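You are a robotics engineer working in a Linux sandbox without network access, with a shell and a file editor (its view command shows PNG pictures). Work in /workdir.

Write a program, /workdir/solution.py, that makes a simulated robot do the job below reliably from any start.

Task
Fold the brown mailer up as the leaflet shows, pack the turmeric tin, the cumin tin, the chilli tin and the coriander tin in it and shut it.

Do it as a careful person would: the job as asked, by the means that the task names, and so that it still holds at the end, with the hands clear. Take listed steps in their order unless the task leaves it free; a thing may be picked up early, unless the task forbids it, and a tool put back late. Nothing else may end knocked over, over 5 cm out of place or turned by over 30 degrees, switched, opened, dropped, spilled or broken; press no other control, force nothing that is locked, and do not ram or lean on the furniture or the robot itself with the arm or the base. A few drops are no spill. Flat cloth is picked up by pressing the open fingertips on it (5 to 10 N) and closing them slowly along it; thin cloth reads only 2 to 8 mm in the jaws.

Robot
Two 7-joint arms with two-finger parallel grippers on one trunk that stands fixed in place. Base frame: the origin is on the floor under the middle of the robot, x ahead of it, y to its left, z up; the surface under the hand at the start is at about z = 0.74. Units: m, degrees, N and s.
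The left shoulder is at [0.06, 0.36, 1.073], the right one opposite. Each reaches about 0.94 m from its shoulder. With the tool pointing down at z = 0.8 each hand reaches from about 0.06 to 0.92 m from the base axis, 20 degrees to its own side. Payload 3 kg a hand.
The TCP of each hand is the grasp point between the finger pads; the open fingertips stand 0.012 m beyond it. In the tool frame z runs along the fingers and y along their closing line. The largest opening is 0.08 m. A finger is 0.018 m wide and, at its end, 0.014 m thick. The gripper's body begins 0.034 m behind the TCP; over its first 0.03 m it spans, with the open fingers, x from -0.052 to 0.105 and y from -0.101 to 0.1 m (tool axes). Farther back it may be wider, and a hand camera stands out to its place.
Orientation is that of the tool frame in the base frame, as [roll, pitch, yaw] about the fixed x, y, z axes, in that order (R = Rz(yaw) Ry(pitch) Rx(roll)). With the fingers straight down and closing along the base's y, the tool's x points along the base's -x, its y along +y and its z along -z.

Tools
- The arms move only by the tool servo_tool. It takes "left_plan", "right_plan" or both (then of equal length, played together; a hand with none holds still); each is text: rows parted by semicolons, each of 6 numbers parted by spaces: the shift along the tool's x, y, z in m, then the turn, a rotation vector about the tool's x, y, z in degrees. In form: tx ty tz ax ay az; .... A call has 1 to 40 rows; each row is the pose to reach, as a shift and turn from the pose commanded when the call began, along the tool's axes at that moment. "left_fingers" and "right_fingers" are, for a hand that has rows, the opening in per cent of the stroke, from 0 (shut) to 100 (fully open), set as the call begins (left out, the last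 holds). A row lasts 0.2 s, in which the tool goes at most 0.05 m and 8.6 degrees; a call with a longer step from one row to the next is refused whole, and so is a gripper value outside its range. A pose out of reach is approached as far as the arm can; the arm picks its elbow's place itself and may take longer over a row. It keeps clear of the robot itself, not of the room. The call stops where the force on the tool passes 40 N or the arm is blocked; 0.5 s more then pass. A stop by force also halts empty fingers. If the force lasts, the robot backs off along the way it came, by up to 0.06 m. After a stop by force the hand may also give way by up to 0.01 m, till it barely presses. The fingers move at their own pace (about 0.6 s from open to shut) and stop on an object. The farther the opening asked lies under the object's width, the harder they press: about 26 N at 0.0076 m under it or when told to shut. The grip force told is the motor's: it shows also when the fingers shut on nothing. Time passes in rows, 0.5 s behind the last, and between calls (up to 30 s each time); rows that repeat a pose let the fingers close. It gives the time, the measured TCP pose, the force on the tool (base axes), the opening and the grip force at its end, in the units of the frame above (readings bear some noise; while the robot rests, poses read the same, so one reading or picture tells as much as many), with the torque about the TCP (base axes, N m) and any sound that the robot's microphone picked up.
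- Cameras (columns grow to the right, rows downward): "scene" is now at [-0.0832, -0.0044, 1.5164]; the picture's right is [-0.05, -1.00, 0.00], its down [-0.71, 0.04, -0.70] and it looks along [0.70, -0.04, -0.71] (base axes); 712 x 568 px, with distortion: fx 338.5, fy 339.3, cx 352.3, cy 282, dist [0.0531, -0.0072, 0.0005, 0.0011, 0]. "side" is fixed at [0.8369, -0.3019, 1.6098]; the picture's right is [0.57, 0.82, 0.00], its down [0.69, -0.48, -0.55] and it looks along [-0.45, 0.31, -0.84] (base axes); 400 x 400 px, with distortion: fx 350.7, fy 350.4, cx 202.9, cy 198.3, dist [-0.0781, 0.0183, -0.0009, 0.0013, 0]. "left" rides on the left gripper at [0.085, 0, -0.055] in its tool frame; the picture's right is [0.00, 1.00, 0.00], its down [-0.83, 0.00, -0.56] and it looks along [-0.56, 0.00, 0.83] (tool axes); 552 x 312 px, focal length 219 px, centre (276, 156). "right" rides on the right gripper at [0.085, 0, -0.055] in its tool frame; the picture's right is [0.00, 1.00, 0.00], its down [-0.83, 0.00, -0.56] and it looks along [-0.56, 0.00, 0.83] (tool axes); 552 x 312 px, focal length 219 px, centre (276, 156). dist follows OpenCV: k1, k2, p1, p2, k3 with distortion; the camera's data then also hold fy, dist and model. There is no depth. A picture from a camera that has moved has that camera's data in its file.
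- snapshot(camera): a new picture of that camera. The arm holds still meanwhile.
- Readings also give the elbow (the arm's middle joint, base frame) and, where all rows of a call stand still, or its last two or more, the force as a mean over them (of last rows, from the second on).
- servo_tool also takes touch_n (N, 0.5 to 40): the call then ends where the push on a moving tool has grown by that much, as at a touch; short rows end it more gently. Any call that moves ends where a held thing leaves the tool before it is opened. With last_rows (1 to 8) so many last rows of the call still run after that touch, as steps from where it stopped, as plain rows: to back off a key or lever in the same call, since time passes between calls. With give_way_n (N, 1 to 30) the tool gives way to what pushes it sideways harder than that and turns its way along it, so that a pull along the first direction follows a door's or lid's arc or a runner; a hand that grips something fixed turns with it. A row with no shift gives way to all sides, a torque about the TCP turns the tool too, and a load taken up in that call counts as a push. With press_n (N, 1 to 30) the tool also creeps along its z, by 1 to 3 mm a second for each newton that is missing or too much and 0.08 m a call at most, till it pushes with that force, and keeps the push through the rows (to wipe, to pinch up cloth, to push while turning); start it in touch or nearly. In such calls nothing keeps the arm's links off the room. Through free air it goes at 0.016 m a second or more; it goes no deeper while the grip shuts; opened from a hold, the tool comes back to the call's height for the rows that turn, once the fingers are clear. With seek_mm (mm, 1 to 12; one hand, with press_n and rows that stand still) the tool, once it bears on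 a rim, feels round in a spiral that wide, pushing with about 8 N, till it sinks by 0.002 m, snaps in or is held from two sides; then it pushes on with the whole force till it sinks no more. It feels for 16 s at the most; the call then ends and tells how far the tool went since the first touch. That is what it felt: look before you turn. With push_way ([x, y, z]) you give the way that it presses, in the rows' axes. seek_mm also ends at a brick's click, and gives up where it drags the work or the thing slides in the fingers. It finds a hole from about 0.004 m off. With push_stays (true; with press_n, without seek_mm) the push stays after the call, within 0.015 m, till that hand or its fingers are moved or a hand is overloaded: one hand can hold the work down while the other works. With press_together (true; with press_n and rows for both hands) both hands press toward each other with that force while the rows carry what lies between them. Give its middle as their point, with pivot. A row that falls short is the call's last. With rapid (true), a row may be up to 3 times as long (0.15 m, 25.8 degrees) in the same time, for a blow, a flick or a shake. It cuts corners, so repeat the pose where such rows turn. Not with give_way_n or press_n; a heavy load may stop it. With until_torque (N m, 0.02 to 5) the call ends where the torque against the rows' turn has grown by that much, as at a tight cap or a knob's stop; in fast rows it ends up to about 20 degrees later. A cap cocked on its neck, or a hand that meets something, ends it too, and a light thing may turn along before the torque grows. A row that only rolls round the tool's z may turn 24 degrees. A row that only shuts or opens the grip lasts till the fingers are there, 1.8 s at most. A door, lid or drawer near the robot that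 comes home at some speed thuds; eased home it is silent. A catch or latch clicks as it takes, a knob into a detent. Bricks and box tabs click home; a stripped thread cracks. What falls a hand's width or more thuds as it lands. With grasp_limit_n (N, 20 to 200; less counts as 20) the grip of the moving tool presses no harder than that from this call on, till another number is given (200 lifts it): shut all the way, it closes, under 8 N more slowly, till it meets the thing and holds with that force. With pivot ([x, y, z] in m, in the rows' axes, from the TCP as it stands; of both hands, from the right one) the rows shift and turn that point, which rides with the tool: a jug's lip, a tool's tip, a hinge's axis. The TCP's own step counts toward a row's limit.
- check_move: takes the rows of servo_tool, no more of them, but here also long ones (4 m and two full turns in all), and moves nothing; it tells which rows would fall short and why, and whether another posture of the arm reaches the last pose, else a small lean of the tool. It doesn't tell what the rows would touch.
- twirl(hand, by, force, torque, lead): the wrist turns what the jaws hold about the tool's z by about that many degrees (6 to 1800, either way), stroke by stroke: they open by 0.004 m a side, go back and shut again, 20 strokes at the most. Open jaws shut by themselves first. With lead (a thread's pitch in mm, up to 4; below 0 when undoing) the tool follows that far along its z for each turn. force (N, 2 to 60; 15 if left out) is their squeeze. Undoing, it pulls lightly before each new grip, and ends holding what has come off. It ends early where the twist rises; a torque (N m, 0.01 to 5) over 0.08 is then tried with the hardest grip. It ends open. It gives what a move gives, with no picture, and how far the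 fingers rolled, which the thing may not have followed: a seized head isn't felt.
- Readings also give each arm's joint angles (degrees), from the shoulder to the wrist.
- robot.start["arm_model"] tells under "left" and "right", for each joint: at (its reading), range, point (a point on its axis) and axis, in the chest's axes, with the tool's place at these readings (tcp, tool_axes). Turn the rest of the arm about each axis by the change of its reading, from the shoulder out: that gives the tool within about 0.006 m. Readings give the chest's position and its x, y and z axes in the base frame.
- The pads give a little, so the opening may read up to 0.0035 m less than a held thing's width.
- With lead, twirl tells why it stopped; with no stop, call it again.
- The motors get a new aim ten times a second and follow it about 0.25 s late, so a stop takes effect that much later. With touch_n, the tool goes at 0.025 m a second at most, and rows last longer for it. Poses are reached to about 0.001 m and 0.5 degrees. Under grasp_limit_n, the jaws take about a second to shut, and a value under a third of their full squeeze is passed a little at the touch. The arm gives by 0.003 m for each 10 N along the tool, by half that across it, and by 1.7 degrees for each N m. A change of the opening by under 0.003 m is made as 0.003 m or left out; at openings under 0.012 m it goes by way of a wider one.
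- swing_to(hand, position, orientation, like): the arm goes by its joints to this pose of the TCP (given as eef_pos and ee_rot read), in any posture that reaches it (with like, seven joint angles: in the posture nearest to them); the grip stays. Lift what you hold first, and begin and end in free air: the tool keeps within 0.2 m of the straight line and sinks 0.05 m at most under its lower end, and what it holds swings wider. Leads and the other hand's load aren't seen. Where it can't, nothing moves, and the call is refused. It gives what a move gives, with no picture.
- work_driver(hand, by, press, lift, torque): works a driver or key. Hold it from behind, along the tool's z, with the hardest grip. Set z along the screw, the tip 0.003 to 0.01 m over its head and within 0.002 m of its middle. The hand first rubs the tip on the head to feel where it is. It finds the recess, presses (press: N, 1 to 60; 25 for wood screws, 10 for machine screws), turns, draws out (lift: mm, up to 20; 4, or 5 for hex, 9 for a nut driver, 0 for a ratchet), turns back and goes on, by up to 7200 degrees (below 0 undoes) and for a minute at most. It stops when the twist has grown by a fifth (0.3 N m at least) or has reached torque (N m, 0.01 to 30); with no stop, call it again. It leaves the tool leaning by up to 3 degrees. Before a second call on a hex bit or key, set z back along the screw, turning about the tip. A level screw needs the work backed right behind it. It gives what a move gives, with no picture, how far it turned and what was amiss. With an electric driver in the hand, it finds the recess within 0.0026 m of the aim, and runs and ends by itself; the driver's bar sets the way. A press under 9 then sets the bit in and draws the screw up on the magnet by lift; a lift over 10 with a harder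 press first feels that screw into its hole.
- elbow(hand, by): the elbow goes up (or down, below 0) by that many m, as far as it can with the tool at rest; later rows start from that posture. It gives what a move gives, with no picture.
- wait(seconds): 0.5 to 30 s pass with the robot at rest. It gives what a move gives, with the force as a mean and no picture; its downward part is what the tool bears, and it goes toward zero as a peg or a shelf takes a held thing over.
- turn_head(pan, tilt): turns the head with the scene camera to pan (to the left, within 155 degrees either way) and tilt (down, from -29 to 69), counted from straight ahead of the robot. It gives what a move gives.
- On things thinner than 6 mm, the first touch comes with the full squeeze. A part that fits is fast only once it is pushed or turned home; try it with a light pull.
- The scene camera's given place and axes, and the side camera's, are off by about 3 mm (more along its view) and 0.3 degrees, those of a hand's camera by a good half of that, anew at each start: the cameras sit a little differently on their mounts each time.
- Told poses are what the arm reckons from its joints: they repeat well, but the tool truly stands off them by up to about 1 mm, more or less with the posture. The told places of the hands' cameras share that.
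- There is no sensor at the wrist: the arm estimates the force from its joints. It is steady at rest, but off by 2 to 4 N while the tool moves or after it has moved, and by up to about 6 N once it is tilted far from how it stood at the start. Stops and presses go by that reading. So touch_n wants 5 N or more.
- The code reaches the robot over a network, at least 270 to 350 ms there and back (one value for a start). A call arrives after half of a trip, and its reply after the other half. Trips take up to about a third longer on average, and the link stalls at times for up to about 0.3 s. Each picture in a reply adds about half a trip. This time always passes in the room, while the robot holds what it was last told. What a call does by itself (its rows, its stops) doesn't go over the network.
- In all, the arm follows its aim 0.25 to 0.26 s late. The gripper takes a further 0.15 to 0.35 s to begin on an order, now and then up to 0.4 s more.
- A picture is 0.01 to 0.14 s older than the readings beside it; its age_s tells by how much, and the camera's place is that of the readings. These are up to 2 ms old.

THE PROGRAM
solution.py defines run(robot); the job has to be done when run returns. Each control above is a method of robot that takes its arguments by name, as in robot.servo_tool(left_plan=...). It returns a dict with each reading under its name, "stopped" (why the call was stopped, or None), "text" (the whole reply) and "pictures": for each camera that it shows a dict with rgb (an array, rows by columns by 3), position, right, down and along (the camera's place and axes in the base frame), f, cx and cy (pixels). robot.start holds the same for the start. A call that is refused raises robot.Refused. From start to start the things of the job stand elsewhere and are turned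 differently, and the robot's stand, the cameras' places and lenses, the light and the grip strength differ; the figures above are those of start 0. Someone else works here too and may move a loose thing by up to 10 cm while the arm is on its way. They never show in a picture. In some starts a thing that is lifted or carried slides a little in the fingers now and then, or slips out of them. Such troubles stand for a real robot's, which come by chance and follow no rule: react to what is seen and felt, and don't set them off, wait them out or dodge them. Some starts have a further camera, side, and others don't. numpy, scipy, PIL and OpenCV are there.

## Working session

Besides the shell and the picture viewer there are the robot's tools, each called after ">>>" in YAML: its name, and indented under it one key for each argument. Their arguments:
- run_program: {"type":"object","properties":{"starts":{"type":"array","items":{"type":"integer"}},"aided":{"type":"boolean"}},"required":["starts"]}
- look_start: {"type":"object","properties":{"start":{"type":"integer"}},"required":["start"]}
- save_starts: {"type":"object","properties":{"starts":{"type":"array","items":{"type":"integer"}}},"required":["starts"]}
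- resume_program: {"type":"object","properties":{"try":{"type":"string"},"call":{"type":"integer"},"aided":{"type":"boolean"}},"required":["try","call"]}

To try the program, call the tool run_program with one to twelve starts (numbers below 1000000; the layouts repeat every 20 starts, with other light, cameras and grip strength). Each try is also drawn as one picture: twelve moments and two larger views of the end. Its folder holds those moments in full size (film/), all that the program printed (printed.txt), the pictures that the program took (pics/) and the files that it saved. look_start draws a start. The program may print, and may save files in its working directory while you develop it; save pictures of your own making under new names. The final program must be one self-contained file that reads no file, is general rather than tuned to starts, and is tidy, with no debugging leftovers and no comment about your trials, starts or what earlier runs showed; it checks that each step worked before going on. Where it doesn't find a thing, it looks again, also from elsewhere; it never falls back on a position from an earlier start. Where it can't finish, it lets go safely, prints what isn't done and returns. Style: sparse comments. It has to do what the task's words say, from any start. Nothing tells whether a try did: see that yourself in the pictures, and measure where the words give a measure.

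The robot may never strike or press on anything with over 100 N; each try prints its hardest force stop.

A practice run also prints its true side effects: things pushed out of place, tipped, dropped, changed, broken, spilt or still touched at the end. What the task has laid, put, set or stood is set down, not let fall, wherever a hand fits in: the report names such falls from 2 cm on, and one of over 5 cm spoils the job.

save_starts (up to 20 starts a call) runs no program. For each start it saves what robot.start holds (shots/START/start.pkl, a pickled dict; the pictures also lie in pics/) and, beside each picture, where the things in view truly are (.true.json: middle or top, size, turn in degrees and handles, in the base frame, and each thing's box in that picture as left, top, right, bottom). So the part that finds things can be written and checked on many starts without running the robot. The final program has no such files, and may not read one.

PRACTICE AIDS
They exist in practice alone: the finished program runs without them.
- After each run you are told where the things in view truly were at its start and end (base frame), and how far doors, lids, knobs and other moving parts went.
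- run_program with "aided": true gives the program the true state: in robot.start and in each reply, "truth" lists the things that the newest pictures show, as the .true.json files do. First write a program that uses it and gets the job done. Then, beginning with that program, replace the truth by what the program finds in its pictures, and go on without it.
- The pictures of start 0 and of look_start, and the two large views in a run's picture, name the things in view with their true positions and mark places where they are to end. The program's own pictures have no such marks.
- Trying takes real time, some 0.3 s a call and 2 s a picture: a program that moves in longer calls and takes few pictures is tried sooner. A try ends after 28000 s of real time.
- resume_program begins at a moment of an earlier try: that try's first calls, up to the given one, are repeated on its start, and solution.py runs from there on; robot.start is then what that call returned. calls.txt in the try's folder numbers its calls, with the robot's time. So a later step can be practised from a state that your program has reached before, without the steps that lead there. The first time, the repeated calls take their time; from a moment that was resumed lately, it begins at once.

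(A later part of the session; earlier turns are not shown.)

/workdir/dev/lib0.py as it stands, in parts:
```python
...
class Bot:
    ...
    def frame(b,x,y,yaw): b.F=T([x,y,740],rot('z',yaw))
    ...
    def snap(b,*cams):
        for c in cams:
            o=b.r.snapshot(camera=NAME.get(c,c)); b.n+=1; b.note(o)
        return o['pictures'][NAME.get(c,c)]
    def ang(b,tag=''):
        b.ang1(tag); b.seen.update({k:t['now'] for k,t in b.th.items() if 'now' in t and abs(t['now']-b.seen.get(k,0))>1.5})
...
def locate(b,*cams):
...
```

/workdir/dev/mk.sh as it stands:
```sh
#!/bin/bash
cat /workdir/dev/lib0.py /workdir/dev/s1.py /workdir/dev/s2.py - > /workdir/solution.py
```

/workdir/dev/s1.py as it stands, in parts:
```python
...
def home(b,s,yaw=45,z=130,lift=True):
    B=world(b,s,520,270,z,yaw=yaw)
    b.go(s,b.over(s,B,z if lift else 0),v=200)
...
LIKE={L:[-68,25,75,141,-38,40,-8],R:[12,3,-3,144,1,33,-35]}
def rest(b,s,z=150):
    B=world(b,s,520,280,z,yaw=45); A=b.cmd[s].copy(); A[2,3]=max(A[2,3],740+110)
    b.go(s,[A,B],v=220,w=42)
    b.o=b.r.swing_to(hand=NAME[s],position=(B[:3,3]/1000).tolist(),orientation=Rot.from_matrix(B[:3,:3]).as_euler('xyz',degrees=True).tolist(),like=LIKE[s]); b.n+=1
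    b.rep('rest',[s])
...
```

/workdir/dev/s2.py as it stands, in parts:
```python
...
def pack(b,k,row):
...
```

```bash
cd /workdir; cat dev/s1.py; echo ------; cat dev/s2.py; echo -----; cat dev/e1.py
```

```text
def world(b,s,x,y,z,**k):
    F=b.F; b.frame(0,0,0); B=b.at(s,x,y,z,**k); b.F=F; return B
def home(b,s,yaw=45,z=130,lift=True):
    B=world(b,s,520,270,z,yaw=yaw)
    b.go(s,b.over(s,B,z if lift else 0),v=200)
def press(b,s,u,v,way=None,grip=None,depth=-3,**kw):
    B=b.at(s,u,v,8,**kw)
    b.go(s,b.over(s,B,way) if way else B,grip=grip,v=200)
    b.go(s,b.at(s,u,v,4,**kw),v=10)
    b.go(s,b.at(s,u,v,depth,**kw),v=3,tag='press')
def wall_arc(b,s,a,r,v,back=0,du=0,dz=0,out=0):
    return b.at(s,-54-r*cd(a)-1.3*sd(a)+du,v,1.3+r*sd(a)-1.3*cd(a)+dz,back=back,out=out,tip=(-9,0))
def tins(b):
    b.snap('scene','side',L,R)
    return {k:np.array(t['centre'][:2])*1000 for k,t in b.th.items() if k.endswith('tin')}
def pick(b,s,p,others,z=10):
    def room(yaw):
        d=np.array([sd(yaw)*s,cd(yaw)])
        return min([np.linalg.norm(p+k*d-o) for o in others for k in(-50,-35,35,50)]+[48])-abs(yaw-20)/30
    yaw=max(range(-60,121,15),key=room)
    b.go(s,b.over(s,world(b,s,p[0],s*p[1],34,yaw=yaw),60),grip=62,v=200)
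    b.go(s,b.shift(s,dz=z-34),v=18)
    b.go(s,b.cmd[s],grip=0,hold=4,tag='tin')
def grab(b,k):
    for _ in range(3):
        P=tins(b); p=P[k]; s=1 if p[1]>0 else -1
        pick(b,s,p,[P[j] for j in P if j!=k])
        if b.width(s)>30: return s
        b.go(s,b.shift(s,dz=70),grip=62)
    raise Halt()
def park(b,xe):
    for _ in range(8):
        P=tins(b); todo=[k for k in sorted(P,key=lambda k:-P[k][0]) if not(abs(P[k][1])>280 and P[k][0]>xe+340)]
        if not todo: return
        k=todo[0]; s=grab(b,k); others=[P[j] for j in P if j!=k]
        spots=[np.array([xe+dx,s*y]) for dx in(375,345) for y in range(290,400,10)]
        q=next(q for q in spots if min(np.linalg.norm(q-o) for o in others)>78)
        b.go(s,b.shift(s,dz=35),v=80); b.go(s,world(b,s,q[0],s*q[1],45),v=150); b.go(s,b.shift(s,dz=-31),v=40); b.go(s,b.shift(s,dz=-3.5),v=10)
        b.go(s,b.cmd[s],grip=56,hold=2); b.go(s,b.shift(s,dz=50))
def drag(b,G):
    for _ in range(6):
        E=inv(b.F)@G; yaw=np.degrees(np.arctan2(E[1,0],E[0,0])); d=(G-b.F)[:2,3]
        if abs(d[0])<6 and abs(d[1])<20 and abs(yaw)<3: return
        far=max(np.linalg.norm((E@[0,s*125,0,1])[:2]-[0,s*125]) for s in(L,R)); k=min(1,70/far)/.74
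        F0=b.F; c={s:np.array([0,s*122])-.13*k*((E@[0,s*122,0,1])[:2]-[0,s*122]) for s in(L,R)}
        def at(z): return {s:b.at(s,c[s][0],s*c[s][1],z,yaw=80) for s in(L,R)}
        b.move({s:b.over(s,B,60) for s,B in at(8).items()},grip={L:0,R:0},v=200)
        b.move(at(4),v=10); b.move(at(0),v=3)
        way=[]
        for t in np.linspace(0,k,5)[1:]:
            b.F=F0@T(E[:3,3]*t,rot('z',yaw*t)); way.append(at(0))
        b.move({s:[w[s] for w in way] for s in(L,R)},v=35,tag='drag')
        b.move({s:b.shift(s,dz=70) for s in(L,R)}); locate(b,'side',L,R)
def raise_front(b,s,vl=68,hu=25,hv=55,hb=22,top=136,t=30,t2=30):
    def ramp(u,z,t=t): return b.at(s,u,vl,z,back=-t,yaw=180,tip=(9,0))
    def arc(a,r,du=0,dz=0,t=t): return ramp(-54-r*cd(a)-1.3*sd(a)+du,1.3+r*sd(a)-1.3*cd(a)+dz,t)
    home(b,-s,yaw=130,z=70); home(b,s,yaw=150,z=100)
    b.go(s,[b.at(s,-60,vl,80,yaw=180),ramp(-115,30)],grip=0,v=200)
    b.go(s,ramp(-110,-10),v=60,tag='down')
    press(b,-s,hu,hv,way=60,grip=80,back=hb,yaw=180,tip=(9,0),depth=-4)
    b.go(s,ramp(-102,-10),v=10,tag='under')
    for lo,hi in((0,10),(15,25),(30,50)):
        b.go(s,[arc(a,54.5,6.5+min(a,20)/10,-10) for a in range(lo,hi+1,5)],v=25,tag=str(hi)); b.ang()
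    b.go(s,[arc(a,42,t=t2) for a in range(62,141,6)],v=40,tag='140'); b.ang()
    b.go(s,[arc(a,42,t=t2) for a in(145,151)],v=10,tag='top'); b.ang()
    b.wait(25); b.ang()
    b.go(s,[arc(a,42,t=t2) for a in range(139,40,-12)]+[ramp(-115,40,t2),ramp(-115,75,10)],v=80,tag='off'); b.ang()
    home(b,-s,yaw=90,z=90)
    b.go(s,b.at(s,-20,vl+40,120,yaw=150),v=200); home(b,s,yaw=90)
def tilted(b,s,v,beta,th=90,out=0,dz=0):
    k=th+beta-90
    W=b.F@T([54-108*cd(beta),0,1.3+108*sd(beta)+dz],rot('y',k))@inv(b.F)
    return W@b.at(s,0,v,36.7,out=out,yaw=90)
def take_front(b,s,v,out=0,th=87):
    b.hold=(s,v,out); B=held(b,th=th)
    A=T(b.F[:3,:3]@[-10,0,0])@B; C=T(b.F[:3,:3]@[-45,0,40])@B
    b.go(s,b.over(s,C,90)[:2]+[T([0,0,40])@A,A],grip=40,v=150)
    b.go(s,B,grip=22,v=40)
    b.go(s,b.cmd[s],grip=0,hold=4,tag='take')
    b.go(s,held(b,dz=.3),w=20)
def held(b,beta=0,th=90,dz=0):
    s,v,out=b.hold; return tilted(b,s,v,beta,th,out,dz)
def carry(b,x,y,yaw):
    b.frame(x,y,yaw); b.go(b.hold[0],held(b,dz=.5),v=60,w=25,tag='moved'); b.ang()
def let_go(b):
    s=b.hold[0]; b.go(s,held(b,th=88,dz=.3),w=25); b.go(s,b.shift(s,du=-8),grip=36,v=15); b.go(s,[b.shift(s,dz=45),b.shift(s,du=-35,dz=50)])
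P,H=R,L
def prebend(b,xe,top=54):
    take_front(b,P,65)
    carry(b,min(500,xe+160),-40,0)
    home(b,H,yaw=150,z=90)
    press(b,H,70,62,way=60,grip=0,back=15,out=10,yaw=180,tip=(9,14),depth=-4)
    b.go(P,[held(b,a,max(84,90-a)) for a in range(5,top+1,5)],v=50,tag='bent'); b.ang()
    b.wait(10)
    b.go(P,[held(b,a,86) for a in range(top-5,29,-5)],v=50,tag='back')
    b.go(H,[b.shift(H,dz=40),b.shift(H,du=20,dv=140,dz=100)],v=120)
    b.go(P,[held(b,a,max(86,90-a)) for a in range(25,-1,-5)],v=50,tag='down'); b.ang()
def push_lid(b,s,a,r,v=30,du=0,back=0):
    if a<90:
        return b.at(s,54+208.5*cd(a)+1.3+du,v,208.5*sd(a)-(208.5-r),tip=(9,0),back=back)
    return b.at(s,54+r*cd(a)+1.3*sd(a)+du,v,1.3+r*sd(a)-1.3*cd(a),tip=(9,0),back=back)
def raise_back(b,top=148):
    press(b,H,0,194,way=70,grip=50,yaw=90,depth=-4)
    let_go(b)
    b.go(P,[b.at(P,100,150,170,yaw=45),b.at(P,255,30,150)],v=200)
    b.go(P,push_lid(b,P,28,188,du=12),grip=0,v=100,tag='behind')
    for lo,hi in((28,92),(100,124),(128,top)):
        b.go(P,[push_lid(b,P,a,188) for a in range(lo,hi+1,4)],v=80,tag=str(hi)); b.snap('side'); b.ang()
    b.wait(30); b.ang()
    b.go(P,[push_lid(b,P,a,188) for a in range(top-8,75,-8)],v=120,tag='off')
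    b.go(P,[b.at(P,125,30,190),b.at(P,100,250,230,yaw=45)],v=200); home(b,P,yaw=45,lift=False)
    b.go(H,b.shift(H,dz=90)); b.snap('side'); b.ang()
def ear(b,s,end,e,wall,r,z,**k):
    W=T([54*end,0,1.3],rot('y',end*(90-wall)))
    d=np.array([-end*sd(e),s*cd(e),0]); n=np.array([end*cd(e),s*sd(e),0])
    nt=b.at(s,0,0,0,**k)[:3,:3].T@b.F[:3,:3]@W[:3,:3]@n
    p=(W@[*(np.array([0,s*89,z])+r*d+(9*abs(nt[0])+14*abs(nt[1])+1.3)*n),1])[:3]
    return b.at(s,p[0],s*p[1],p[2],**k)
BE=np.array([(-14,44,5,60,33,44,79),(10,44,2,62,32,44,81),(45,43,-6,76,30,44,83),(85,28,-12,70,33,44,81),(125,28,-11,48,27,37,77)])
def back_ear(b,s,e):
    out,back,yaw,z,r,wall=[np.interp(e,BE[:,0],BE[:,i]) for i in range(1,7)]
    return ear(b,s,1,e,wall,r,z,out=out,back=back,yaw=yaw)
def front_ear(b,s,e): return ear(b,s,-1,e,90,32,30,out=12,yaw=-20)
def ramp_side(b,s,a,r,dv=0,dz=0,u=-28,out=25):
    return b.at(s,u,93+r*cd(a)+1.3*sd(a)+dv,1.3+r*sd(a)-1.3*cd(a)+dz,out=out,yaw=90,tip=(-9,0))
def roller(b,s,phi,d=35,w=70,u=-5):
    v=93-6*sd(phi/2)-d*sd(phi)+1.3*cd(phi); z=56.3+6*cd(phi/2)+d*cd(phi)+1.3*sd(phi)
    return b.at(s,u,v+w/2+14,z)
LIKE={L:[-68,25,75,141,-38,40,-8],R:[12,3,-3,144,1,33,-35]}
def rest(b,s,z=150):
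    B=world(b,s,520,280,z,yaw=45); A=b.cmd[s].copy(); A[2,3]=max(A[2,3],740+110)
    b.go(s,[A,B],v=220,w=42)
    b.o=b.r.swing_to(hand=NAME[s],position=(B[:3,3]/1000).tolist(),orientation=Rot.from_matrix(B[:3,:3]).as_euler('xyz',degrees=True).tolist(),like=LIKE[s]); b.n+=1
    b.rep('rest',[s])
def do_front_ear(b,s,top=160):
    B=front_ear(b,s,-26)
    b.go(s,b.over(s,B,90),grip=0,v=200)
    b.go(s,[front_ear(b,s,e) for e in range(-10,top+1,10)],v=50,tag='fe',hold=5); b.snap('side'); b.ang()
    b.go(s,[front_ear(b,s,top-25),T([0,0,60])@front_ear(b,s,top-25)],v=100); b.ang()
def do_back_ear(b,s,top=125):
    B=back_ear(b,s,-14); out=T(b.F[:3,:3]@[0,s*45,30])
    b.go(s,[out@B,B],grip=0,v=120,tag='be0')
    for lo,hi in((-5,15),(25,45),(55,75),(85,95),(105,top)):
        b.go(s,[back_ear(b,s,e) for e in range(lo,hi+1,10)],v=50,tag=f'be{hi}'); b.snap('side'); b.ang()
    b.wait(10)
    B=back_ear(b,s,90)
    b.go(s,[back_ear(b,s,105),B,T(b.F[:3,:3]@[0,s*60,30])@B],v=100); b.snap('side'); b.ang()
def hold_side(b,s): press(b,s,0,194,way=70,grip=50,yaw=90,depth=-4)
def touch(b,s,p,n,**k):
    t=b.at(s,0,0,0,**k)[:3,:3].T@b.F[:3,:3]@(np.array(n)*[1,s,1])
    return b.at(s,*(np.array(p)+np.array(n)*(9*abs(t[0])+14*abs(t[1])+1.3)),**k)
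def side_arc(b,s,a):
    f=lambda lo,hi:np.interp(a,[45,75],[lo,hi]); r=np.interp(a,[10,50],[105,94])
    return touch(b,s,(-34,93+r*cd(a),1.3+r*sd(a)),(0,sd(a),-cd(a)),out=30,yaw=f(90,45)) if a>45 else b.at(s,-34,93+r*cd(a)+1.3*sd(a),1.3+r*sd(a)-1.3*cd(a),out=30,yaw=90,tip=(-9,0))
def side_arc(b,s,a):
    yaw=np.interp(a,[45,75],[90,45]); r=np.interp(a,[10,50],[105,94])
    B=b.at(s,-34,93+r*cd(a)+1.3*sd(a),1.3+r*sd(a)-1.3*cd(a),out=30,yaw=yaw)
    return T(b.F[:3,:3]@np.array([0,s*cd(30),-sd(30)])*(9*sd(yaw)+14*cd(yaw)))@B
def side_curl(b,s,phi,d=38):
    return touch(b,s,(-34,93-6.7*sd(phi/2)-d*sd(phi),56.4+6.7*cd(phi/2)+d*cd(phi)),(0,cd(phi),sd(phi)),out=np.interp(phi,[0,90],[30,15]),yaw=np.interp(phi,[0,50],[45,33]))
def raise_side(b,s,beta=22,u=-34,top=90):
    def tipat(v,z): return b.at(s,u,v,z,out=30,yaw=90,tip=(-9,0))
    b.go(s,b.over(s,tipat(225,25),100),grip=0,v=200)
    b.go(-s,[held(b,a,90-a/8) for a in np.linspace(0,beta,6)[1:]],v=50)
    b.go(s,[tipat(222,13),tipat(201,13)],v=40)
    As=np.linspace(1,0,6)[1:]
    b.move({-s:[held(b,a*beta,90-a*beta/8) for a in As],s:[tipat(198+3*a,16-3*a) for a in As]},v=50,tag='level'); b.snap(s,'side'); b.ang()
    b.go(-s,held(b,dz=-3),v=10)
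    for lo,hi in((10,50),(55,90)):
        b.go(s,[side_arc(b,s,a) for a in range(lo,hi+1,5)],v=40,tag=str(hi)); b.ang()
    for lo,hi in((10,50),(60,top)):
        b.go(s,[side_curl(b,s,p) for p in range(lo,hi+1,10)],v=40,tag=f'phi{hi}'); b.ang()
    b.go(s,[side_curl(b,s,p) for p in range(top-10,0,-20)]+[side_arc(b,s,a) for a in(85,75,60)]+[tipat(185,110)],v=80,tag='off'); b.snap('side',s); b.ang()
def curl(phi,d): return 93-6*sd(phi/2)-d*sd(phi)+1.3*cd(phi),56.3+6*cd(phi/2)+d*cd(phi)+1.3*sd(phi)
def squeeze(b,s,u,steps):
    for phi,out in steps:
        v,z=curl(phi,38); z=max(z,22); w=(96-v)/cd(out)
        b.go(s,b.at(s,u,v,z,out=out,tip=(0,-w/2)),grip=w,v=40)
def roll_side(b,s,u=-8):
    def nose(v,z,w=52): return b.at(s,u,v,z,out=20,tip=(0,-w/2-14))
    def pad(v,z,w,out): return b.at(s,u,v,z,out=out,tip=(0,-w/2))
    b.go(s,[nose(160,110),nose(140,82)],grip=52,v=120,tag='r0')
    b.go(s,[nose(115,89)]+[nose(*curl(p,d)) for p,d in((0,35),(20,36),(40,38),(60,42))],v=50,tag='r60')
    b.go(s,[pad(*curl(80,36),52,20),pad(*curl(95,38),52,18)],v=40,tag='r95')
    squeeze(b,s,u,((115,10),))
def lid_prop(b,s,a,r=180): return b.at(s,54+r*cd(a)+15.3,60,r*sd(a),out=12,yaw=90)
def prop_lid(b,s,top=96):
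    b.go(s,b.cmd[s],grip=30,hold=2)
    b.go(s,[b.shift(s,dz=45),b.at(s,-54,70,235,out=12,yaw=90),b.at(s,165,60,235,out=12,yaw=90)],v=200,tag='above'); b.snap(-s); b.ang()
    b.go(s,[b.at(s,165,60,175,out=12,yaw=90)],grip=0,v=120)
    b.go(s,[lid_prop(b,s,a) for a in np.linspace(70,top,6)],v=50,tag='propped'); b.snap(-s,'scene'); b.ang()
def pinch_side(b,s,u=-8):
    squeeze(b,s,u,((130,3),(145,0),(160,0),(170,0)))
    b.go(s,b.at(s,u,90,21),grip=0,hold=5,tag='pinch'); b.snap(s); b.ang()
    b.go(s,b.cmd[s],grip=30,hold=3); b.snap(s); b.ang()
def tab(b,s,tag=''):
    a=np.cumsum([b.th[NAME[s]+' '+k]['now'] for k in('outer wall','wall top','inner wall')])
    v=93.24+np.dot([55.15,6.7,56.1],cd(a)); z=1.3+np.dot([55.15,6.7,56.1],sd(a))
    log('   ',tag,'w%.2f'%b.width(s),np.diff([0,*a]),'tab v%.2f z%.2f'%(v,z),b.force(s),'tipz%.1f'%(b.pose(s)[2,3]-752.4))
def lock_side(b,s,u=-8,roll=True):
    def at(z,dv=0,roll=0): return b.at(s,u,90+dv+sd(roll)*20,z,out=-roll)
    def tip(): return b.pose(s)[2,3]-752.4
    def rock(depths,until):
        for d in depths:
            z=(tip() if b.width(s)<10 else min(tip(),13.5))-d
            b.go(s,[at(z,1,0),at(z,1,3),at(z,1,.5),at(z,1,2.5)],v=10,w=6); tab(b,s,str(d))
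            if until(): return True
    if roll: squeeze(b,s,u,((130,3),(145,0),(160,0)))
    b.heard=''; b.strict=False
    for _ in range(3):
        b.go(s,at(22),grip=0,hold=6); tab(b,s,'pinch')
        if rock((7,),lambda:'click' in b.heard): break
        b.go(s,at(tip())); b.go(s,b.cmd[s],grip=10.6,hold=10); tab(b,s)
        if rock((7,10,12,13),lambda:'click' in b.heard): break
        b.go(s,at(tip())); b.go(s,b.cmd[s],grip=16,hold=3); b.go(s,at(22))
    b.go(s,at(tip())); b.go(s,b.cmd[s],grip=16,hold=4); tab(b,s)
    rock((8,11,12.5),lambda:tip()<11.3)
    b.strict=True
    b.go(s,at(21),grip=30,hold=4); tab(b,s,'open')
    b.go(s,b.shift(s,dz=70)); b.ang()
def swap(b,s):
    rest(b,s); let_go(b); rest(b,-s); locate(b,'side',L,R); take_front(b,s,60,12); carry(b,500,0,0)
def back_ear_step(b,s):
    b.go(-s,held(b,th=99),w=20,tag='prop')
    do_back_ear(b,s); b.go(-s,held(b),w=20); b.go(s,b.shift(s,dv=60,dz=60)); rest(b,s); b.snap('scene'); b.ang()
def unprop(b,s):
    b.go(s,[lid_prop(b,s,75),b.at(s,165,200,200,out=12,yaw=90)],v=120); rest(b,s)
def side_wall(b,s,beta=22,u=-8):
    def tipat(v,z): return b.at(s,-34,v,z,out=30,yaw=90,tip=(-9,0))
    def nose(v,z,w): return b.at(s,u,v,z,out=25,tip=(0,-w/2-14))
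    def pad(v,z,w,out): return b.at(s,u,v,z,out=out,tip=(0,-w/2))
    b.go(s,b.over(s,tipat(225,25),100),grip=0,v=200)
    b.go(-s,[held(b,a,90-a/8) for a in np.linspace(0,beta,6)[1:]],v=50)
    b.go(s,[tipat(222,13),tipat(201,13)],v=40)
    As=np.linspace(1,0,6)[1:]
    b.move({-s:[held(b,a*beta,90-a*beta/8) for a in As],s:[tipat(198+3*a,16-3*a) for a in As]},v=50,tag='level'); b.snap(s,'side'); b.ang()
    b.go(-s,held(b,dz=-3),v=10)
    b.go(s,[side_arc(b,s,a) for a in range(10,81,5)],v=40,tag='80'); b.ang()
    b.go(s,nose(98,86,0),v=40,w=30,tag='up'); b.ang()
    b.go(s,nose(*curl(35,42),72),grip=72,v=20,hold=3,tag='open'); b.ang()
    b.go(s,[nose(*curl(60,42),72)],v=40,tag='r60'); b.ang()
    b.go(s,[pad(*curl(80,36),72,25)],v=40,tag='r80'); b.ang()
    b.go(s,[pad(*curl(90,38),58,20)],grip=58,v=40,tag='r90'); b.ang()
    squeeze(b,s,u,((100,16),(115,10))); b.ang()
------
def tin_pose(b,s,p,z,yaw=0):
    F=b.F; b.frame(p[0],p[1],-s*yaw); B=b.at(s,0,0,z,back=-10); b.F=F; return B
def pack(b,k,row):
    P=tins(b); p=P[k]; s=1 if p[1]>0 else -1; others=[P[j] for j in P if j!=k]
    def room(yaw):
        d=np.array([sd(yaw)*s,cd(yaw)])
        return min([np.linalg.norm(p+k*d-o) for o in others for k in(-50,-35,35,50)]+[48])-abs(yaw-20)/30
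    yaw=max(range(-60,121,15),key=room)
    b.go(s,b.over(s,tin_pose(b,s,p,34,yaw),80),grip=62,v=200)
    b.go(s,tin_pose(b,s,p,15.4,yaw),v=18)
    b.go(s,b.cmd[s],grip=0,hold=4,tag='tin')
    u=5 if row else -20
    def at(u,z): return b.at(s,u,30,z,back=-10)
    b.go(s,[b.shift(s,dz=75),b.at(s,-90,210,95,back=-10),at(-45,95),at(-15,85),at(-15 if row else u,50),at(u,36)],v=130)
    b.go(s,at(u,21),v=18); b.go(s,at(u,17.6),v=8,tag='set')
    b.go(s,b.cmd[s],grip=45,hold=3)
    b.go(s,at(u,36),v=40)
    if row:
        b.go(s,at(-28,36),grip=0,v=40,hold=2); b.go(s,at(-28,19),v=18); b.go(s,at(-4,19),v=25,tag='pushed')
    b.go(s,[at(-15,50),at(-25,90),b.at(s,-90,210,110,back=-10)],v=130); b.snap(s); b.ang()
    log([(k[:3],np.round((inv(b.F)@[*np.array(t['centre'])*1000,1])[:3]).astype(int).tolist()) for k,t in b.th.items() if k.endswith('tin')])
UH,ZH=54.3,56.2
def take_tuck(b,s,v=-25):
    def at(z): return b.at(s,UH-1,v,z,yaw=90)
    b.go(s,[b.at(s,0,200,225,yaw=80),at(225)],grip=70,v=200)
    b.go(s,at(188),v=60); b.go(s,b.cmd[s],grip=0,hold=5,tag='tuck'); b.ang()
def wing_at(b,s,om,w,edge,d=34):
    return b.at(s,UH-1-d*sd(om)+1.3*cd(om),82.2+d*cd(om)+1.3*sd(om),122,out=75,yaw=90,tip=(0,-w/2-edge))
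def roll_wing(b,s,top):
    B=wing_at(b,s,-20,60,14)
    b.go(s,[b.at(s,20,270,150,out=35,yaw=80),T(b.F[:3,:3]@[0,s*50,15])@B,B],grip=60,v=150,tag='w0')
    b.go(s,[wing_at(b,s,a,60,14) for a in range(0,61,15)],v=50,tag='w60'); b.ang()
    b.go(s,[wing_at(b,s,a,60,0) for a in(85,100,115)],v=50,tag='w115'); b.ang()
    for a in(130,145,top):
        w=34*sd(a)+4.5
        b.go(s,wing_at(b,s,a,w,0),grip=w,v=40,hold=1,tag=f'w{a}'); b.ang()
def pinch_wing(b,s):
    b.go(s,b.at(s,UH-2.3,52,122,out=75,yaw=90),grip=0,v=20,hold=5,tag='pinched'); b.ang()
def free_wing(b,s):
    b.go(s,wing_at(b,s,135,50,0),grip=50,v=40)
    b.go(s,[wing_at(b,s,110,50,0),wing_at(b,s,80,50,0),b.at(s,30,190,135,out=70,yaw=90),b.at(s,20,270,170,out=20,yaw=60)],v=120,tag='free'); b.ang()
def crease_tuck(b,s,v=-25,top=118):
    def at(a,edge,d=35): return b.at(s,UH-1-d*sd(a)+1.3*cd(a),v,ZH+104.5+d*cd(a)+1.3*sd(a),yaw=90,tip=(0,40+edge))
    b.go(s,b.cmd[s],grip=80,hold=3)
    b.go(s,[at(a,0) for a in range(0,91,15)],v=50,tag='t90'); b.ang()
    b.go(s,[at(a,14,32) for a in np.linspace(95,top,3)],v=40,tag='ttop'); b.snap(-s); b.ang()
    b.go(s,[at(85,14,32),b.shift(s,dz=70)],v=100); b.ang()
def lid_at(b,s,a,r,v=45,**k):
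    k=dict(out=12,**k)
    return touch(b,s,(UH-r*sd(a),v,ZH+r*cd(a)),(cd(a),0,sd(a)),**k)
def tuck_at(b,s,lam,tau,d,v=45):
    a=lam+tau
    return touch(b,s,(UH-104.5*sd(lam)-d*sd(a),v,ZH+104.5*cd(lam)+d*cd(a)),(cd(a),0,sd(a)),back=-40,out=15,yaw=30)
def shut(b,s,lam=57):
    b.go(s,[b.at(s,20,230,215,yaw=20),b.at(s,85,45,215,out=12),lid_at(b,s,-10,98)],grip=0,v=150)
    for lo,hi in((0,20),(25,35),(40,45),(50,lam)):
        b.go(s,[lid_at(b,s,a,98-a*.4) for a in np.linspace(lo,hi,3)],v=35,tag=f'l{hi}'); b.snap(-s); b.ang()
    B=tuck_at(b,-s,lam,45,32)
    b.go(-s,[b.at(-s,-110,220,140,back=-30,out=15,yaw=30),T([0,0,15])@B,B],grip=0,v=150)
    for lo,hi in((55,85),(90,108)):
        b.go(-s,[tuck_at(b,-s,lam,a,32) for a in np.linspace(lo,hi,4)],v=30,tag=f'k{hi}'); b.snap(s); b.ang()
    As=np.linspace(lam,70,5)[1:]
    b.move({s:[lid_at(b,s,a,98-a*.4) for a in As],-s:[tuck_at(b,-s,a,106,32-(a-lam)*1.3) for a in As]},v=25,tag='in'); b.snap(s); b.ang()
    b.go(-s,[T([-25,0,10])@b.cmd[-s],b.at(-s,-110,220,140,back=-30,out=15,yaw=30)],v=120); b.snap(-s); b.ang()
    b.go(s,[lid_at(b,s,a,r) for a,r in((75,70),(80,72),(85,74),(89,76))],v=25,tag='l89'); b.snap(-s); b.ang()
    b.go(s,b.shift(s,dz=-7),v=6,tag='home'); b.ang(); b.wait(30); b.ang()
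    b.go(s,b.shift(s,dz=12),v=15); b.ang('up'); b.go(s,b.shift(s,dz=70)); b.snap(s,'scene'); b.ang('up')
    b.wait(30); b.snap(-s,'side'); b.ang('later')
-----
def main(b):
    xe=234
    home(b,L); home(b,R)
    park(b,xe)
    locate(b,'scene','side')
    drag(b,T([xe+108.5-20,60,740],rot('z',-3)))
    raise_front(b,R)
    rest(b,L); rest(b,R); locate(b,'side',L,R)
    prebend(b,xe); raise_back(b)
    rest(b,L); rest(b,R); locate(b,'side',L,R)
    take_front(b,L,60,12); carry(b,500,0,0)
    back_ear_step(b,R)
    swap(b,R); back_ear_step(b,L); do_front_ear(b,L)
    swap(b,L); do_front_ear(b,R); raise_side(b,R,beta=22); roll_side(b,R); prop_lid(b,L); lock_side(b,R)
    unprop(b,L); rest(b,R); locate(b,'side',L,R)
    take_front(b,R,60,12,th=89); carry(b,500,0,0)
    raise_side(b,L,beta=22); roll_side(b,L); lock_side(b,L)
    rest(b,L); let_go(b); rest(b,R); locate(b,'scene','side',L,R)
```

```bash
cd /workdir; cat dev/kin.py; echo ------; cat dev/card.py; echo -----
```

```text
import numpy as np,pickle
from scipy.spatial.transform import Rotation as Rot
exec(open('/workdir/dev/lib0.py').read().replace("LOG=open('log.txt','w')","import sys; LOG=sys.stdout"))
AM=pickle.load(open('/workdir/shots/7/start.pkl','rb'))['arm_model']
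def screw(ax,p,deg):
    M=Rot.from_rotvec(np.radians(deg)*ax).as_matrix(); return T(p-M@p,M)
class Arm:
    def __init__(a,s):
        m=AM[NAME[s]]; a.s=s; a.q0=np.array(m['at']); a.rng=np.array(m['range'])
        a.ax=np.array(m['axis']); a.ax/=np.linalg.norm(a.ax,axis=1)[:,None]
        a.p=np.array(m['point'])*1000+[0,0,1073]
        a.tool=T(np.array(m['tcp'])*1000+[0,0,1073],Rot.from_matrix(np.array(m['tool_axes']).T).as_matrix())
        p,ax=a.p,a.ax.copy(); S=[]; ax[4]*=-s
        def cap(l,n,A,B,r):
            for t in np.linspace(0,1,max(2,int(np.linalg.norm(B-A)/20)+1)): S.append((l,n,A+(B-A)*t,r))
        b=-s*ax[5]*np.sign(ax[5][1])
        cap(2,'upper',p[1],p[2],58); cap(3,'elbow',p[3]-ax[3]*50,p[3]+ax[3]*50,58)
        cap(4,'fore',p[4]-ax[4]*384,p[4]-ax[4]*210,56)
        cap(4,'fore2',p[4]-ax[4]*200+b*40,p[4]-ax[4]*60+b*85,36)
        cap(4,'bulge',p[4]+b*40,p[4]+b*85,46)
        cap(5,'l6',p[4]-b*5,p[6]+[0,0,107],46)
        cap(5,'l6top',p[6]+[0,0,150],p[6]+[0,0,80],44)
        cap(6,'l7',p[6]+[0,0,80],p[6]+[0,0,40],44)
        W=lambda *x:(a.tool@[*x,1])[:3]
        cap(6,'knob',W(0,-s*0,-135),W(0,-70,-135),22)
        for z in(-54,-80): cap(6,'body',W(0,-81,z),W(0,81,z),21)
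        cap(6,'box',W(-38,0,-56),W(-38,0,-66),17); cap(6,'cam',W(93,0,-65),W(93,0,-65),19); cap(6,'brk',W(30,0,-92),W(80,0,-72),7)
        a.S=S; a.l=np.array([x[0] for x in S]); a.c=np.array([[*x[2],1] for x in S]); a.r=np.array([x[3] for x in S])
    def fk(a,q):
        M=np.eye(4); Ms=[]; J=[]
        for i in range(7):
            J.append((M[:3,:3]@a.ax[i],(M@[*a.p[i],1])[:3]))
            M=M@screw(a.ax[i],a.p[i],q[i]-a.q0[i]); Ms.append(M)
        E=M@a.tool
        return E,np.array(Ms),np.array([[*np.cross(w,E[:3,3]-p)/1000,*w] for w,p in J]).T
    def spheres(a,q):
        return np.einsum('nij,nj->ni',a.fk(q)[1][a.l],a.c)[:,:3]
    def ik(a,q,B,null=None):
        q=np.array(q,float)
        for _ in range(200):
            E,_,J=a.fk(q); e=np.r_[(B-E)[:3,3]/1000,Rot.from_matrix(B[:3,:3]@E[:3,:3].T).as_rotvec()]
            Jp=J.T@inv(J@J.T+1e-5*np.eye(6)); d=Jp@e
            if null is not None: d+=(np.eye(7)-Jp@J)@np.radians(null-q)*.2
            q+=np.degrees(d*min(1,.1/max(abs(d).max(),1e-9)))
            if abs(d).max()<3e-4: break
        return q
ARM={s:Arm(s) for s in(L,R)}
def clear(ql,qr):
    A,B=ARM[L],ARM[R]; d=np.linalg.norm(A.spheres(ql)[:,None]-B.spheres(qr)[None],axis=2)-A.r[:,None]-B.r[None]
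    i,j=np.unravel_index(d.argmin(),d.shape); return round(d.min()),A.S[i][1],B.S[j][1]
if __name__=='__main__':
    for tag,ql,qr in [('blk',[17.3,30.8,11.9,128.3,0.4,34.9,-154.7],[18.4,-3.7,17.1,149.4,-26.9,22.2,60.6]),
      ('blk',[16.3,28.6,14.1,133.5,0.1,31.5,-152.4],[-65.1,-38.4,131.8,140.3,56.3,14.6,22.0]),
      ('touch',[22.7,9.2,13.8,139.7,-2.4,31.2,-51.3],[-2.4,14.9,40.6,136.0,-16.4,33.3,-39.1]),
      ('ok',[28.4,5.9,5.2,143.7,-1.3,30.4,34.6],[-25.9,9.4,57.1,144.2,-16.4,32.0,45.0]),
      ('ok',[14.0,7.9,22.1,144.5,29.8,21.1,-81.4],[-10.2,19.5,49.9,133.4,-25.6,36.0,-30.9]),
      ('blk?',[5.7,8.8,30.1,143.8,63.2,22.5,-113.5],[-9.6,20.1,50.0,132.3,-26.3,38.1,-29.8]),
      ('touch',[13.3,7.9,22.9,144.4,29.0,21.1,-80.5],[-6.3,17.1,45.3,139.3,1.8,18.9,-55.0])]:
        print(tag,clear(ql,qr),ARM[L].fk(ql)[0][:3,3],ARM[R].fk(qr)[0][:3,3])
    print(ARM[L].ax,ARM[L].rng)
def stand(s,q):
    A=ARM[s]; c=A.spheres(q); k=A.l>=3
    d=np.linalg.norm(np.maximum(0,np.c_[c[k,0]-155,c[k,2]-740]),axis=1)-A.r[k]
    return round(d.min())
def table(s,q):
    A=ARM[s]; c=A.spheres(q); d=c[:,2]-740-A.r; i=d.argmin(); return round(d[i]),A.S[i][1]
def wall(q): return round((ARM[R].spheres(q)[:,1]-ARM[R].r).min()+530)
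def margin(s,q):
    d=np.minimum(q-ARM[s].rng[:,0],ARM[s].rng[:,1]-q); return round(d.min()),int(d.argmin())+1
class Fake:
    def __init__(f,null=0):
        f.q={s:ARM[s].q0.copy() for s in(L,R)}; f.c={s:ARM[s].fk(f.q[s])[0] for s in(L,R)}; f.start=f.out(); f.worst=[]
    def out(f):
        o=dict(time=0,stopped=None,text='',pictures={})
        for s in(L,R):
            n=NAME[s]; o.update({n+'_eef_pos':f.c[s][:3,3]/1000,n+'_ee_rot':Rot.from_matrix(f.c[s][:3,:3]).as_euler('xyz',degrees=True),n+'_width':0,n+'_force':np.zeros(3),n+'_joint angles':f.q[s].round(1)})
        return o
    def servo_tool(f,**a):
        P={s:[np.array(r.split(),float) for r in a[NAME[s]+'_plan'].split(';')] for s in(L,R) if NAME[s]+'_plan' in a}; c0=dict(f.c)
        for i in range(len(list(P.values())[0])):
            for s in P:
                f.c[s]=c0[s]@T(P[s][i][:3]*1000,Rot.from_rotvec(P[s][i][3:],degrees=True).as_matrix()); f.q[s]=ARM[s].ik(f.q[s],f.c[s])
            f.worst.append((clear(f.q[L],f.q[R]),min(stand(s,f.q[s]) for s in P),min(margin(s,f.q[s])+(NAME[s][0],) for s in P),min(table(s,f.q[s]) for s in P),wall(f.q[R])))
        return f.out()
    def swing_to(f,hand,position,orientation,like=None):
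        s=L if hand=='left' else R; f.c[s]=T(np.array(position)*1000,Rot.from_euler('xyz',orientation,degrees=True).as_matrix())
        f.q[s]=ARM[s].ik(like,f.c[s],np.array(like,float)); return f.out()
    def wait(f,seconds): return f.out()
    def report(f):
        w=f.worst; f.worst=[]
        return ('arms',min(x[0] for x in w),'stand',min(x[1] for x in w),'joint',min(x[2] for x in w),'table',min(x[3] for x in w),'wall',min(x[4] for x in w)) if w else ''
def dry(verbose=True):
    f=Fake(); b=Bot(f); b.ang=lambda *a:None; b.snap=lambda *a:None
    b.rep=lambda tag,hs:print(tag,*f.report()) if tag and verbose else None
    return f,b
def family(s,B,q=None):
    A=ARM[s]; E=A.fk(A.q0)[0]; q=A.q0
    mid=join(s,np.r_[560,s*100,950,0,0,split(s,B)[5]/2])
    for X,Y in((E,mid),(mid,B)):
        p,r=split(s,X),split(s,Y)
        for t in np.linspace(0,1,8): q=A.ik(q,join(s,p+(r-p)*t))
    out=[q]
    for sg in(1,-1):
        x=q; prev=None
        for _ in range(14):
            n=np.linalg.svd(A.fk(x)[2])[2][-1]
            if prev is None: n*=sg*np.sign(n[0]-n[2]+1e-9)
            elif n@prev<0: n=-n
            prev=n; x=A.ik(x+n*14,B)
            out=out+[x] if sg>0 else [x]+out
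    return out
def elbow(s,q): return (ARM[s].fk(q)[1][2]@[*ARM[s].p[3],1])[:3]
def track(s,q,path,step=True):
    Q=[]; A=ARM[s]; P=[path[0]]
    for X,Y in zip(path,path[1:]):
        p,r=split(s,X),split(s,Y); n=max(1,int(max(gap(X,Y)[0]/25,gap(X,Y)[1]/8))); P+=[join(s,p+(r-p)*(i+1)/n) for i in range(n)]
    for B in P: q=A.ik(q,B); Q.append(q)
    return np.array(Q)
def sph(s,Q): return np.array([ARM[s].spheres(q) for q in Q])
def cl2(s,SA,SB):
    A,B=ARM[s],ARM[-s]; d=np.linalg.norm(SA[:,:,None]-SB[:,None],axis=3)-A.r[None,:,None]-B.r[None,None]
    k,i,j=np.unravel_index(d.argmin(),d.shape); return round(d.min()),A.S[i][1],B.S[j][1]
def good(s,Q):
    return min(margin(s,q)[0] for q in Q), min(table(s,q)[0] for q in Q), round(np.abs(np.diff(Q,axis=0)).max()) if len(Q)>1 else 0
------
# card model: panel sample points in the box frame, clearance to the hand's parts
import numpy as np,cv2
from kin import *
def fill(poly,step=3):
    poly=np.array(poly,float); lo,hi=poly.min(0),poly.max(0)
    P=[(x,y) for x in np.arange(lo[0],hi[0],step*2) for y in np.arange(lo[1],hi[1],step*2) if cv2.pointPolygonTest(poly.astype(np.float32),(float(x),float(y)),False)>=0]
    for a,c in zip(poly,np.roll(poly,1,0)): P+=list(np.linspace(a,c,int(np.linalg.norm(a-c)/2)+2))
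    P=np.array(P); return np.c_[P,P[:,0]*0+1.3,P[:,0]*0+1]
def rect(a,b,c,d): return [(a,c),(b,c),(b,d),(a,d)]
PAN={'base':(None,None,None,rect(-54,54,-93,93)),
 'fw':('base',(-54,0),(0,1),rect(-108.5,-54,-89,89)),'bw':('base',(54,0),(0,-1),rect(54,109,-89,89)),
 'lid':('bw',(109,0),(0,-1),rect(109,214,-82,82)),'tf':('lid',(214,0),(0,-1),rect(214,262.5,-77,77))}
for s,n in((1,'l'),(-1,'r')):
    m=lambda P:[(u,s*v) for u,v in P]
    ear=[(56.5,89),(56.5,138),(93,138),(107,124),(107,89)]
    PAN[n+'fe']=('fw',(0,s*89),(s,0),m([(-u,v) for u,v in ear])); PAN[n+'be']=('bw',(0,s*89),(s,0),m(ear))
    PAN[n+'ow']=('base',(0,s*93),(s,0),m(rect(-54,54,93,148))); PAN[n+'wt']=(n+'ow',(0,s*148),(s,0),m(rect(-52,52,148,154)))
    PAN[n+'iw']=(n+'wt',(0,s*154),(s,0),m(rect(-50,50,154,208)))
    PAN[n+'lw']=('lid',(0,s*82),(s,0),m([(112,82),(112,88),(125,101),(152,125),(165,128),(192,127),(205,86),(205,82)]))
PTS={k:fill(v[3]) for k,v in PAN.items()}
def frames(A,F=np.eye(4)):
    M={'base':F}
    for k,(par,p,ax,_) in PAN.items():
        if par: M[k]=M[par]@screw(np.array([*ax,0.]),np.array([*p,1.3]),A.get(k,0))
    return M
def box(P,lo,hi):
    d=np.maximum(np.array(lo)-P,P-np.array(hi)); return np.linalg.norm(np.maximum(d,0),axis=1)+np.minimum(d.max(1),0)
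def seg(P,a,c,r):
    a,c=np.array(a,float),np.array(c,float); t=np.clip((P-a)@(c-a)/max((c-a)@(c-a),1e-9),0,1); return np.linalg.norm(P-a-t[:,None]*(c-a),axis=1)-r
def parts(P,w):
    D={}
    for n,g in(('f+',1),('f-',-1)):
        Q=P*[1,g,1]; Q[:,1]-=w/2; sl=np.clip((-4-Q[:,2])*.5,0,12)
        d=np.c_[abs(Q[:,0])-9,np.maximum(-Q[:,1],Q[:,1]-14-sl),np.maximum(Q[:,2]-12.4,-34-Q[:,2])]
        D[n]=np.linalg.norm(np.maximum(d,0),axis=1)+np.minimum(d.max(1),0)
    D['body']=box(P,(-20,-101,-100),(20,101,-34)); D['box']=box(P,(-52,-15,-78),(-20,15,-42))
    D['cam']=np.minimum(seg(P,(93,0,-65),(93,0,-65),19),seg(P,(30,0,-92),(80,0,-72),7)); D['l7']=seg(P,(0,0,-145),(0,0,-210),46)
    return D
CORN=np.array([[x,y,z,1] for x in(-20,20) for y in(-101,101) for z in(-100,-34)]+[[-52,y,z,1] for y in(-15,15) for z in(-78,-42)])
def near(b,B,A,w=0,skip=(),F=None):
    """least gaps of the hand at B to the panels at angles A: {(part,panel):gap}"""
    M=frames(A,b.F if F is None else F); out={}
    for k in PAN:
        P=(PTS[k]@(inv(B)@M[k]).T)[:,:3]
        for n,d in parts(P,w).items():
            if not(n[0]=='f' and k in skip): out[n,k]=d.min()-1.3
    out['body','table']=(CORN@B.T)[:,2].min()-740; out['cam','table']=(B@[93,0,-65,1])[2]-19-740
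    out['f','table']=min((B@[x,y,12.4,1])[2] for x in(-9,9) for y in(-w/2-14,w/2+14))-740
    return out
def worst(o,n=3): return ' '.join(f'{a}/{c}:{d:.0f}' for (a,c),d in sorted(o.items(),key=lambda x:x[1])[:n])
-----
```

```bash
cd /workdir; ls runs | tail -3; ls runs/055_start8 runs/055_start8/film | head -40; ls runs/055_start8/pics | tail; tail -5 runs/055_start8/calls.txt | cut -c1-200
```

```text
053_start8
054_start8
055_start8
runs/055_start8:
calls.txt
film
film.png
log.txt
pics
printed.txt
solution.py

runs/055_start8/film:
00_581s.png
01_581s.png
02_612s.png
03_612s.png
04_612s.png
05_645s.png
06_645s.png
07_657s.png
08_657s.png
09_657s.png
10_659s.png
11_659s.png
358_left.json
358_left.png
381_scene.json
381_scene.png
382_side.json
382_side.png
383_left.json
383_left.png
384_right.json
384_right.png
332 656.4 s swing_to
333 656.8 s snapshot
334 657.5 s snapshot
335 658.0 s snapshot
336 658.5 s snapshot
```

View /workdir/runs/055_start8/pics/381_scene.png

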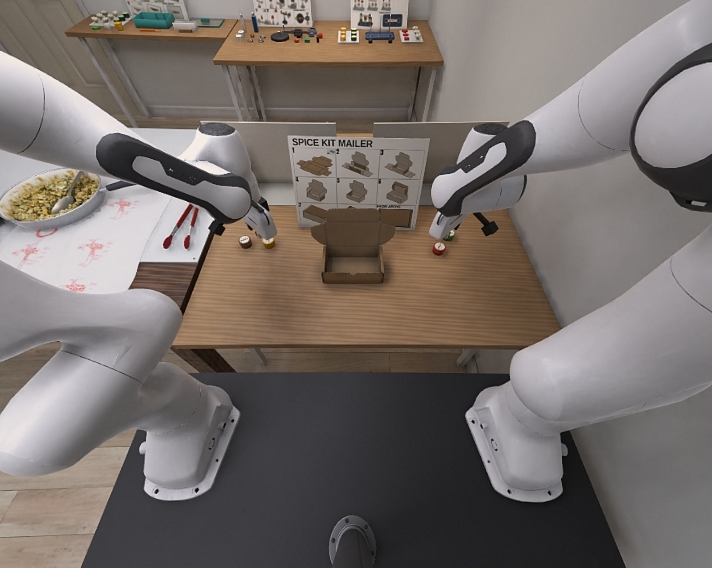

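View /workdir/start0/pics/000_scene.png

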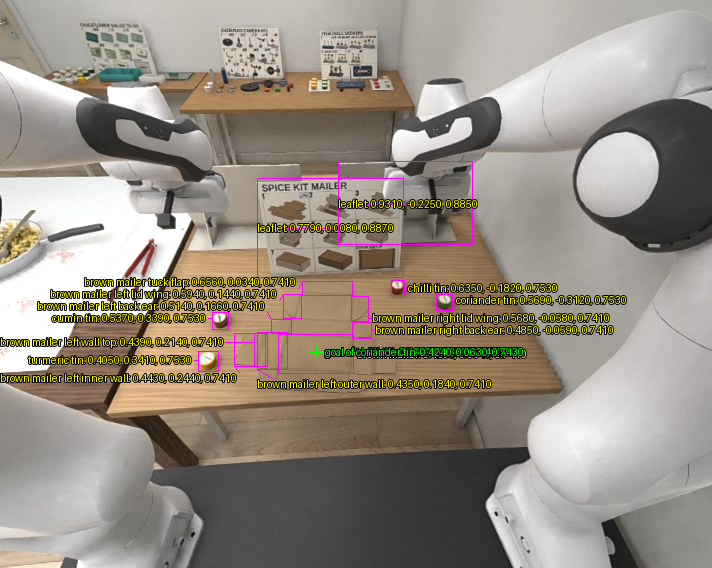

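```bash
cd /workdir; dev/mk.sh <<'E'
def main(b):
    b.frame(499,0,0)
    LIKE[L]=LIKE[R]
    rest(b,L)
    locate(b,'scene','side',L,R)
    for k,row in(('turmeric tin',1),('chilli tin',1),('cumin tin',0),('coriander tin',0)):
        pack(b,k,row); s=L if k[:2] in('tu','cu') else R
        home(b,s,z=150)
    b.snap('scene','side'); b.ang('packed')
E
```

```text
(no output)
```

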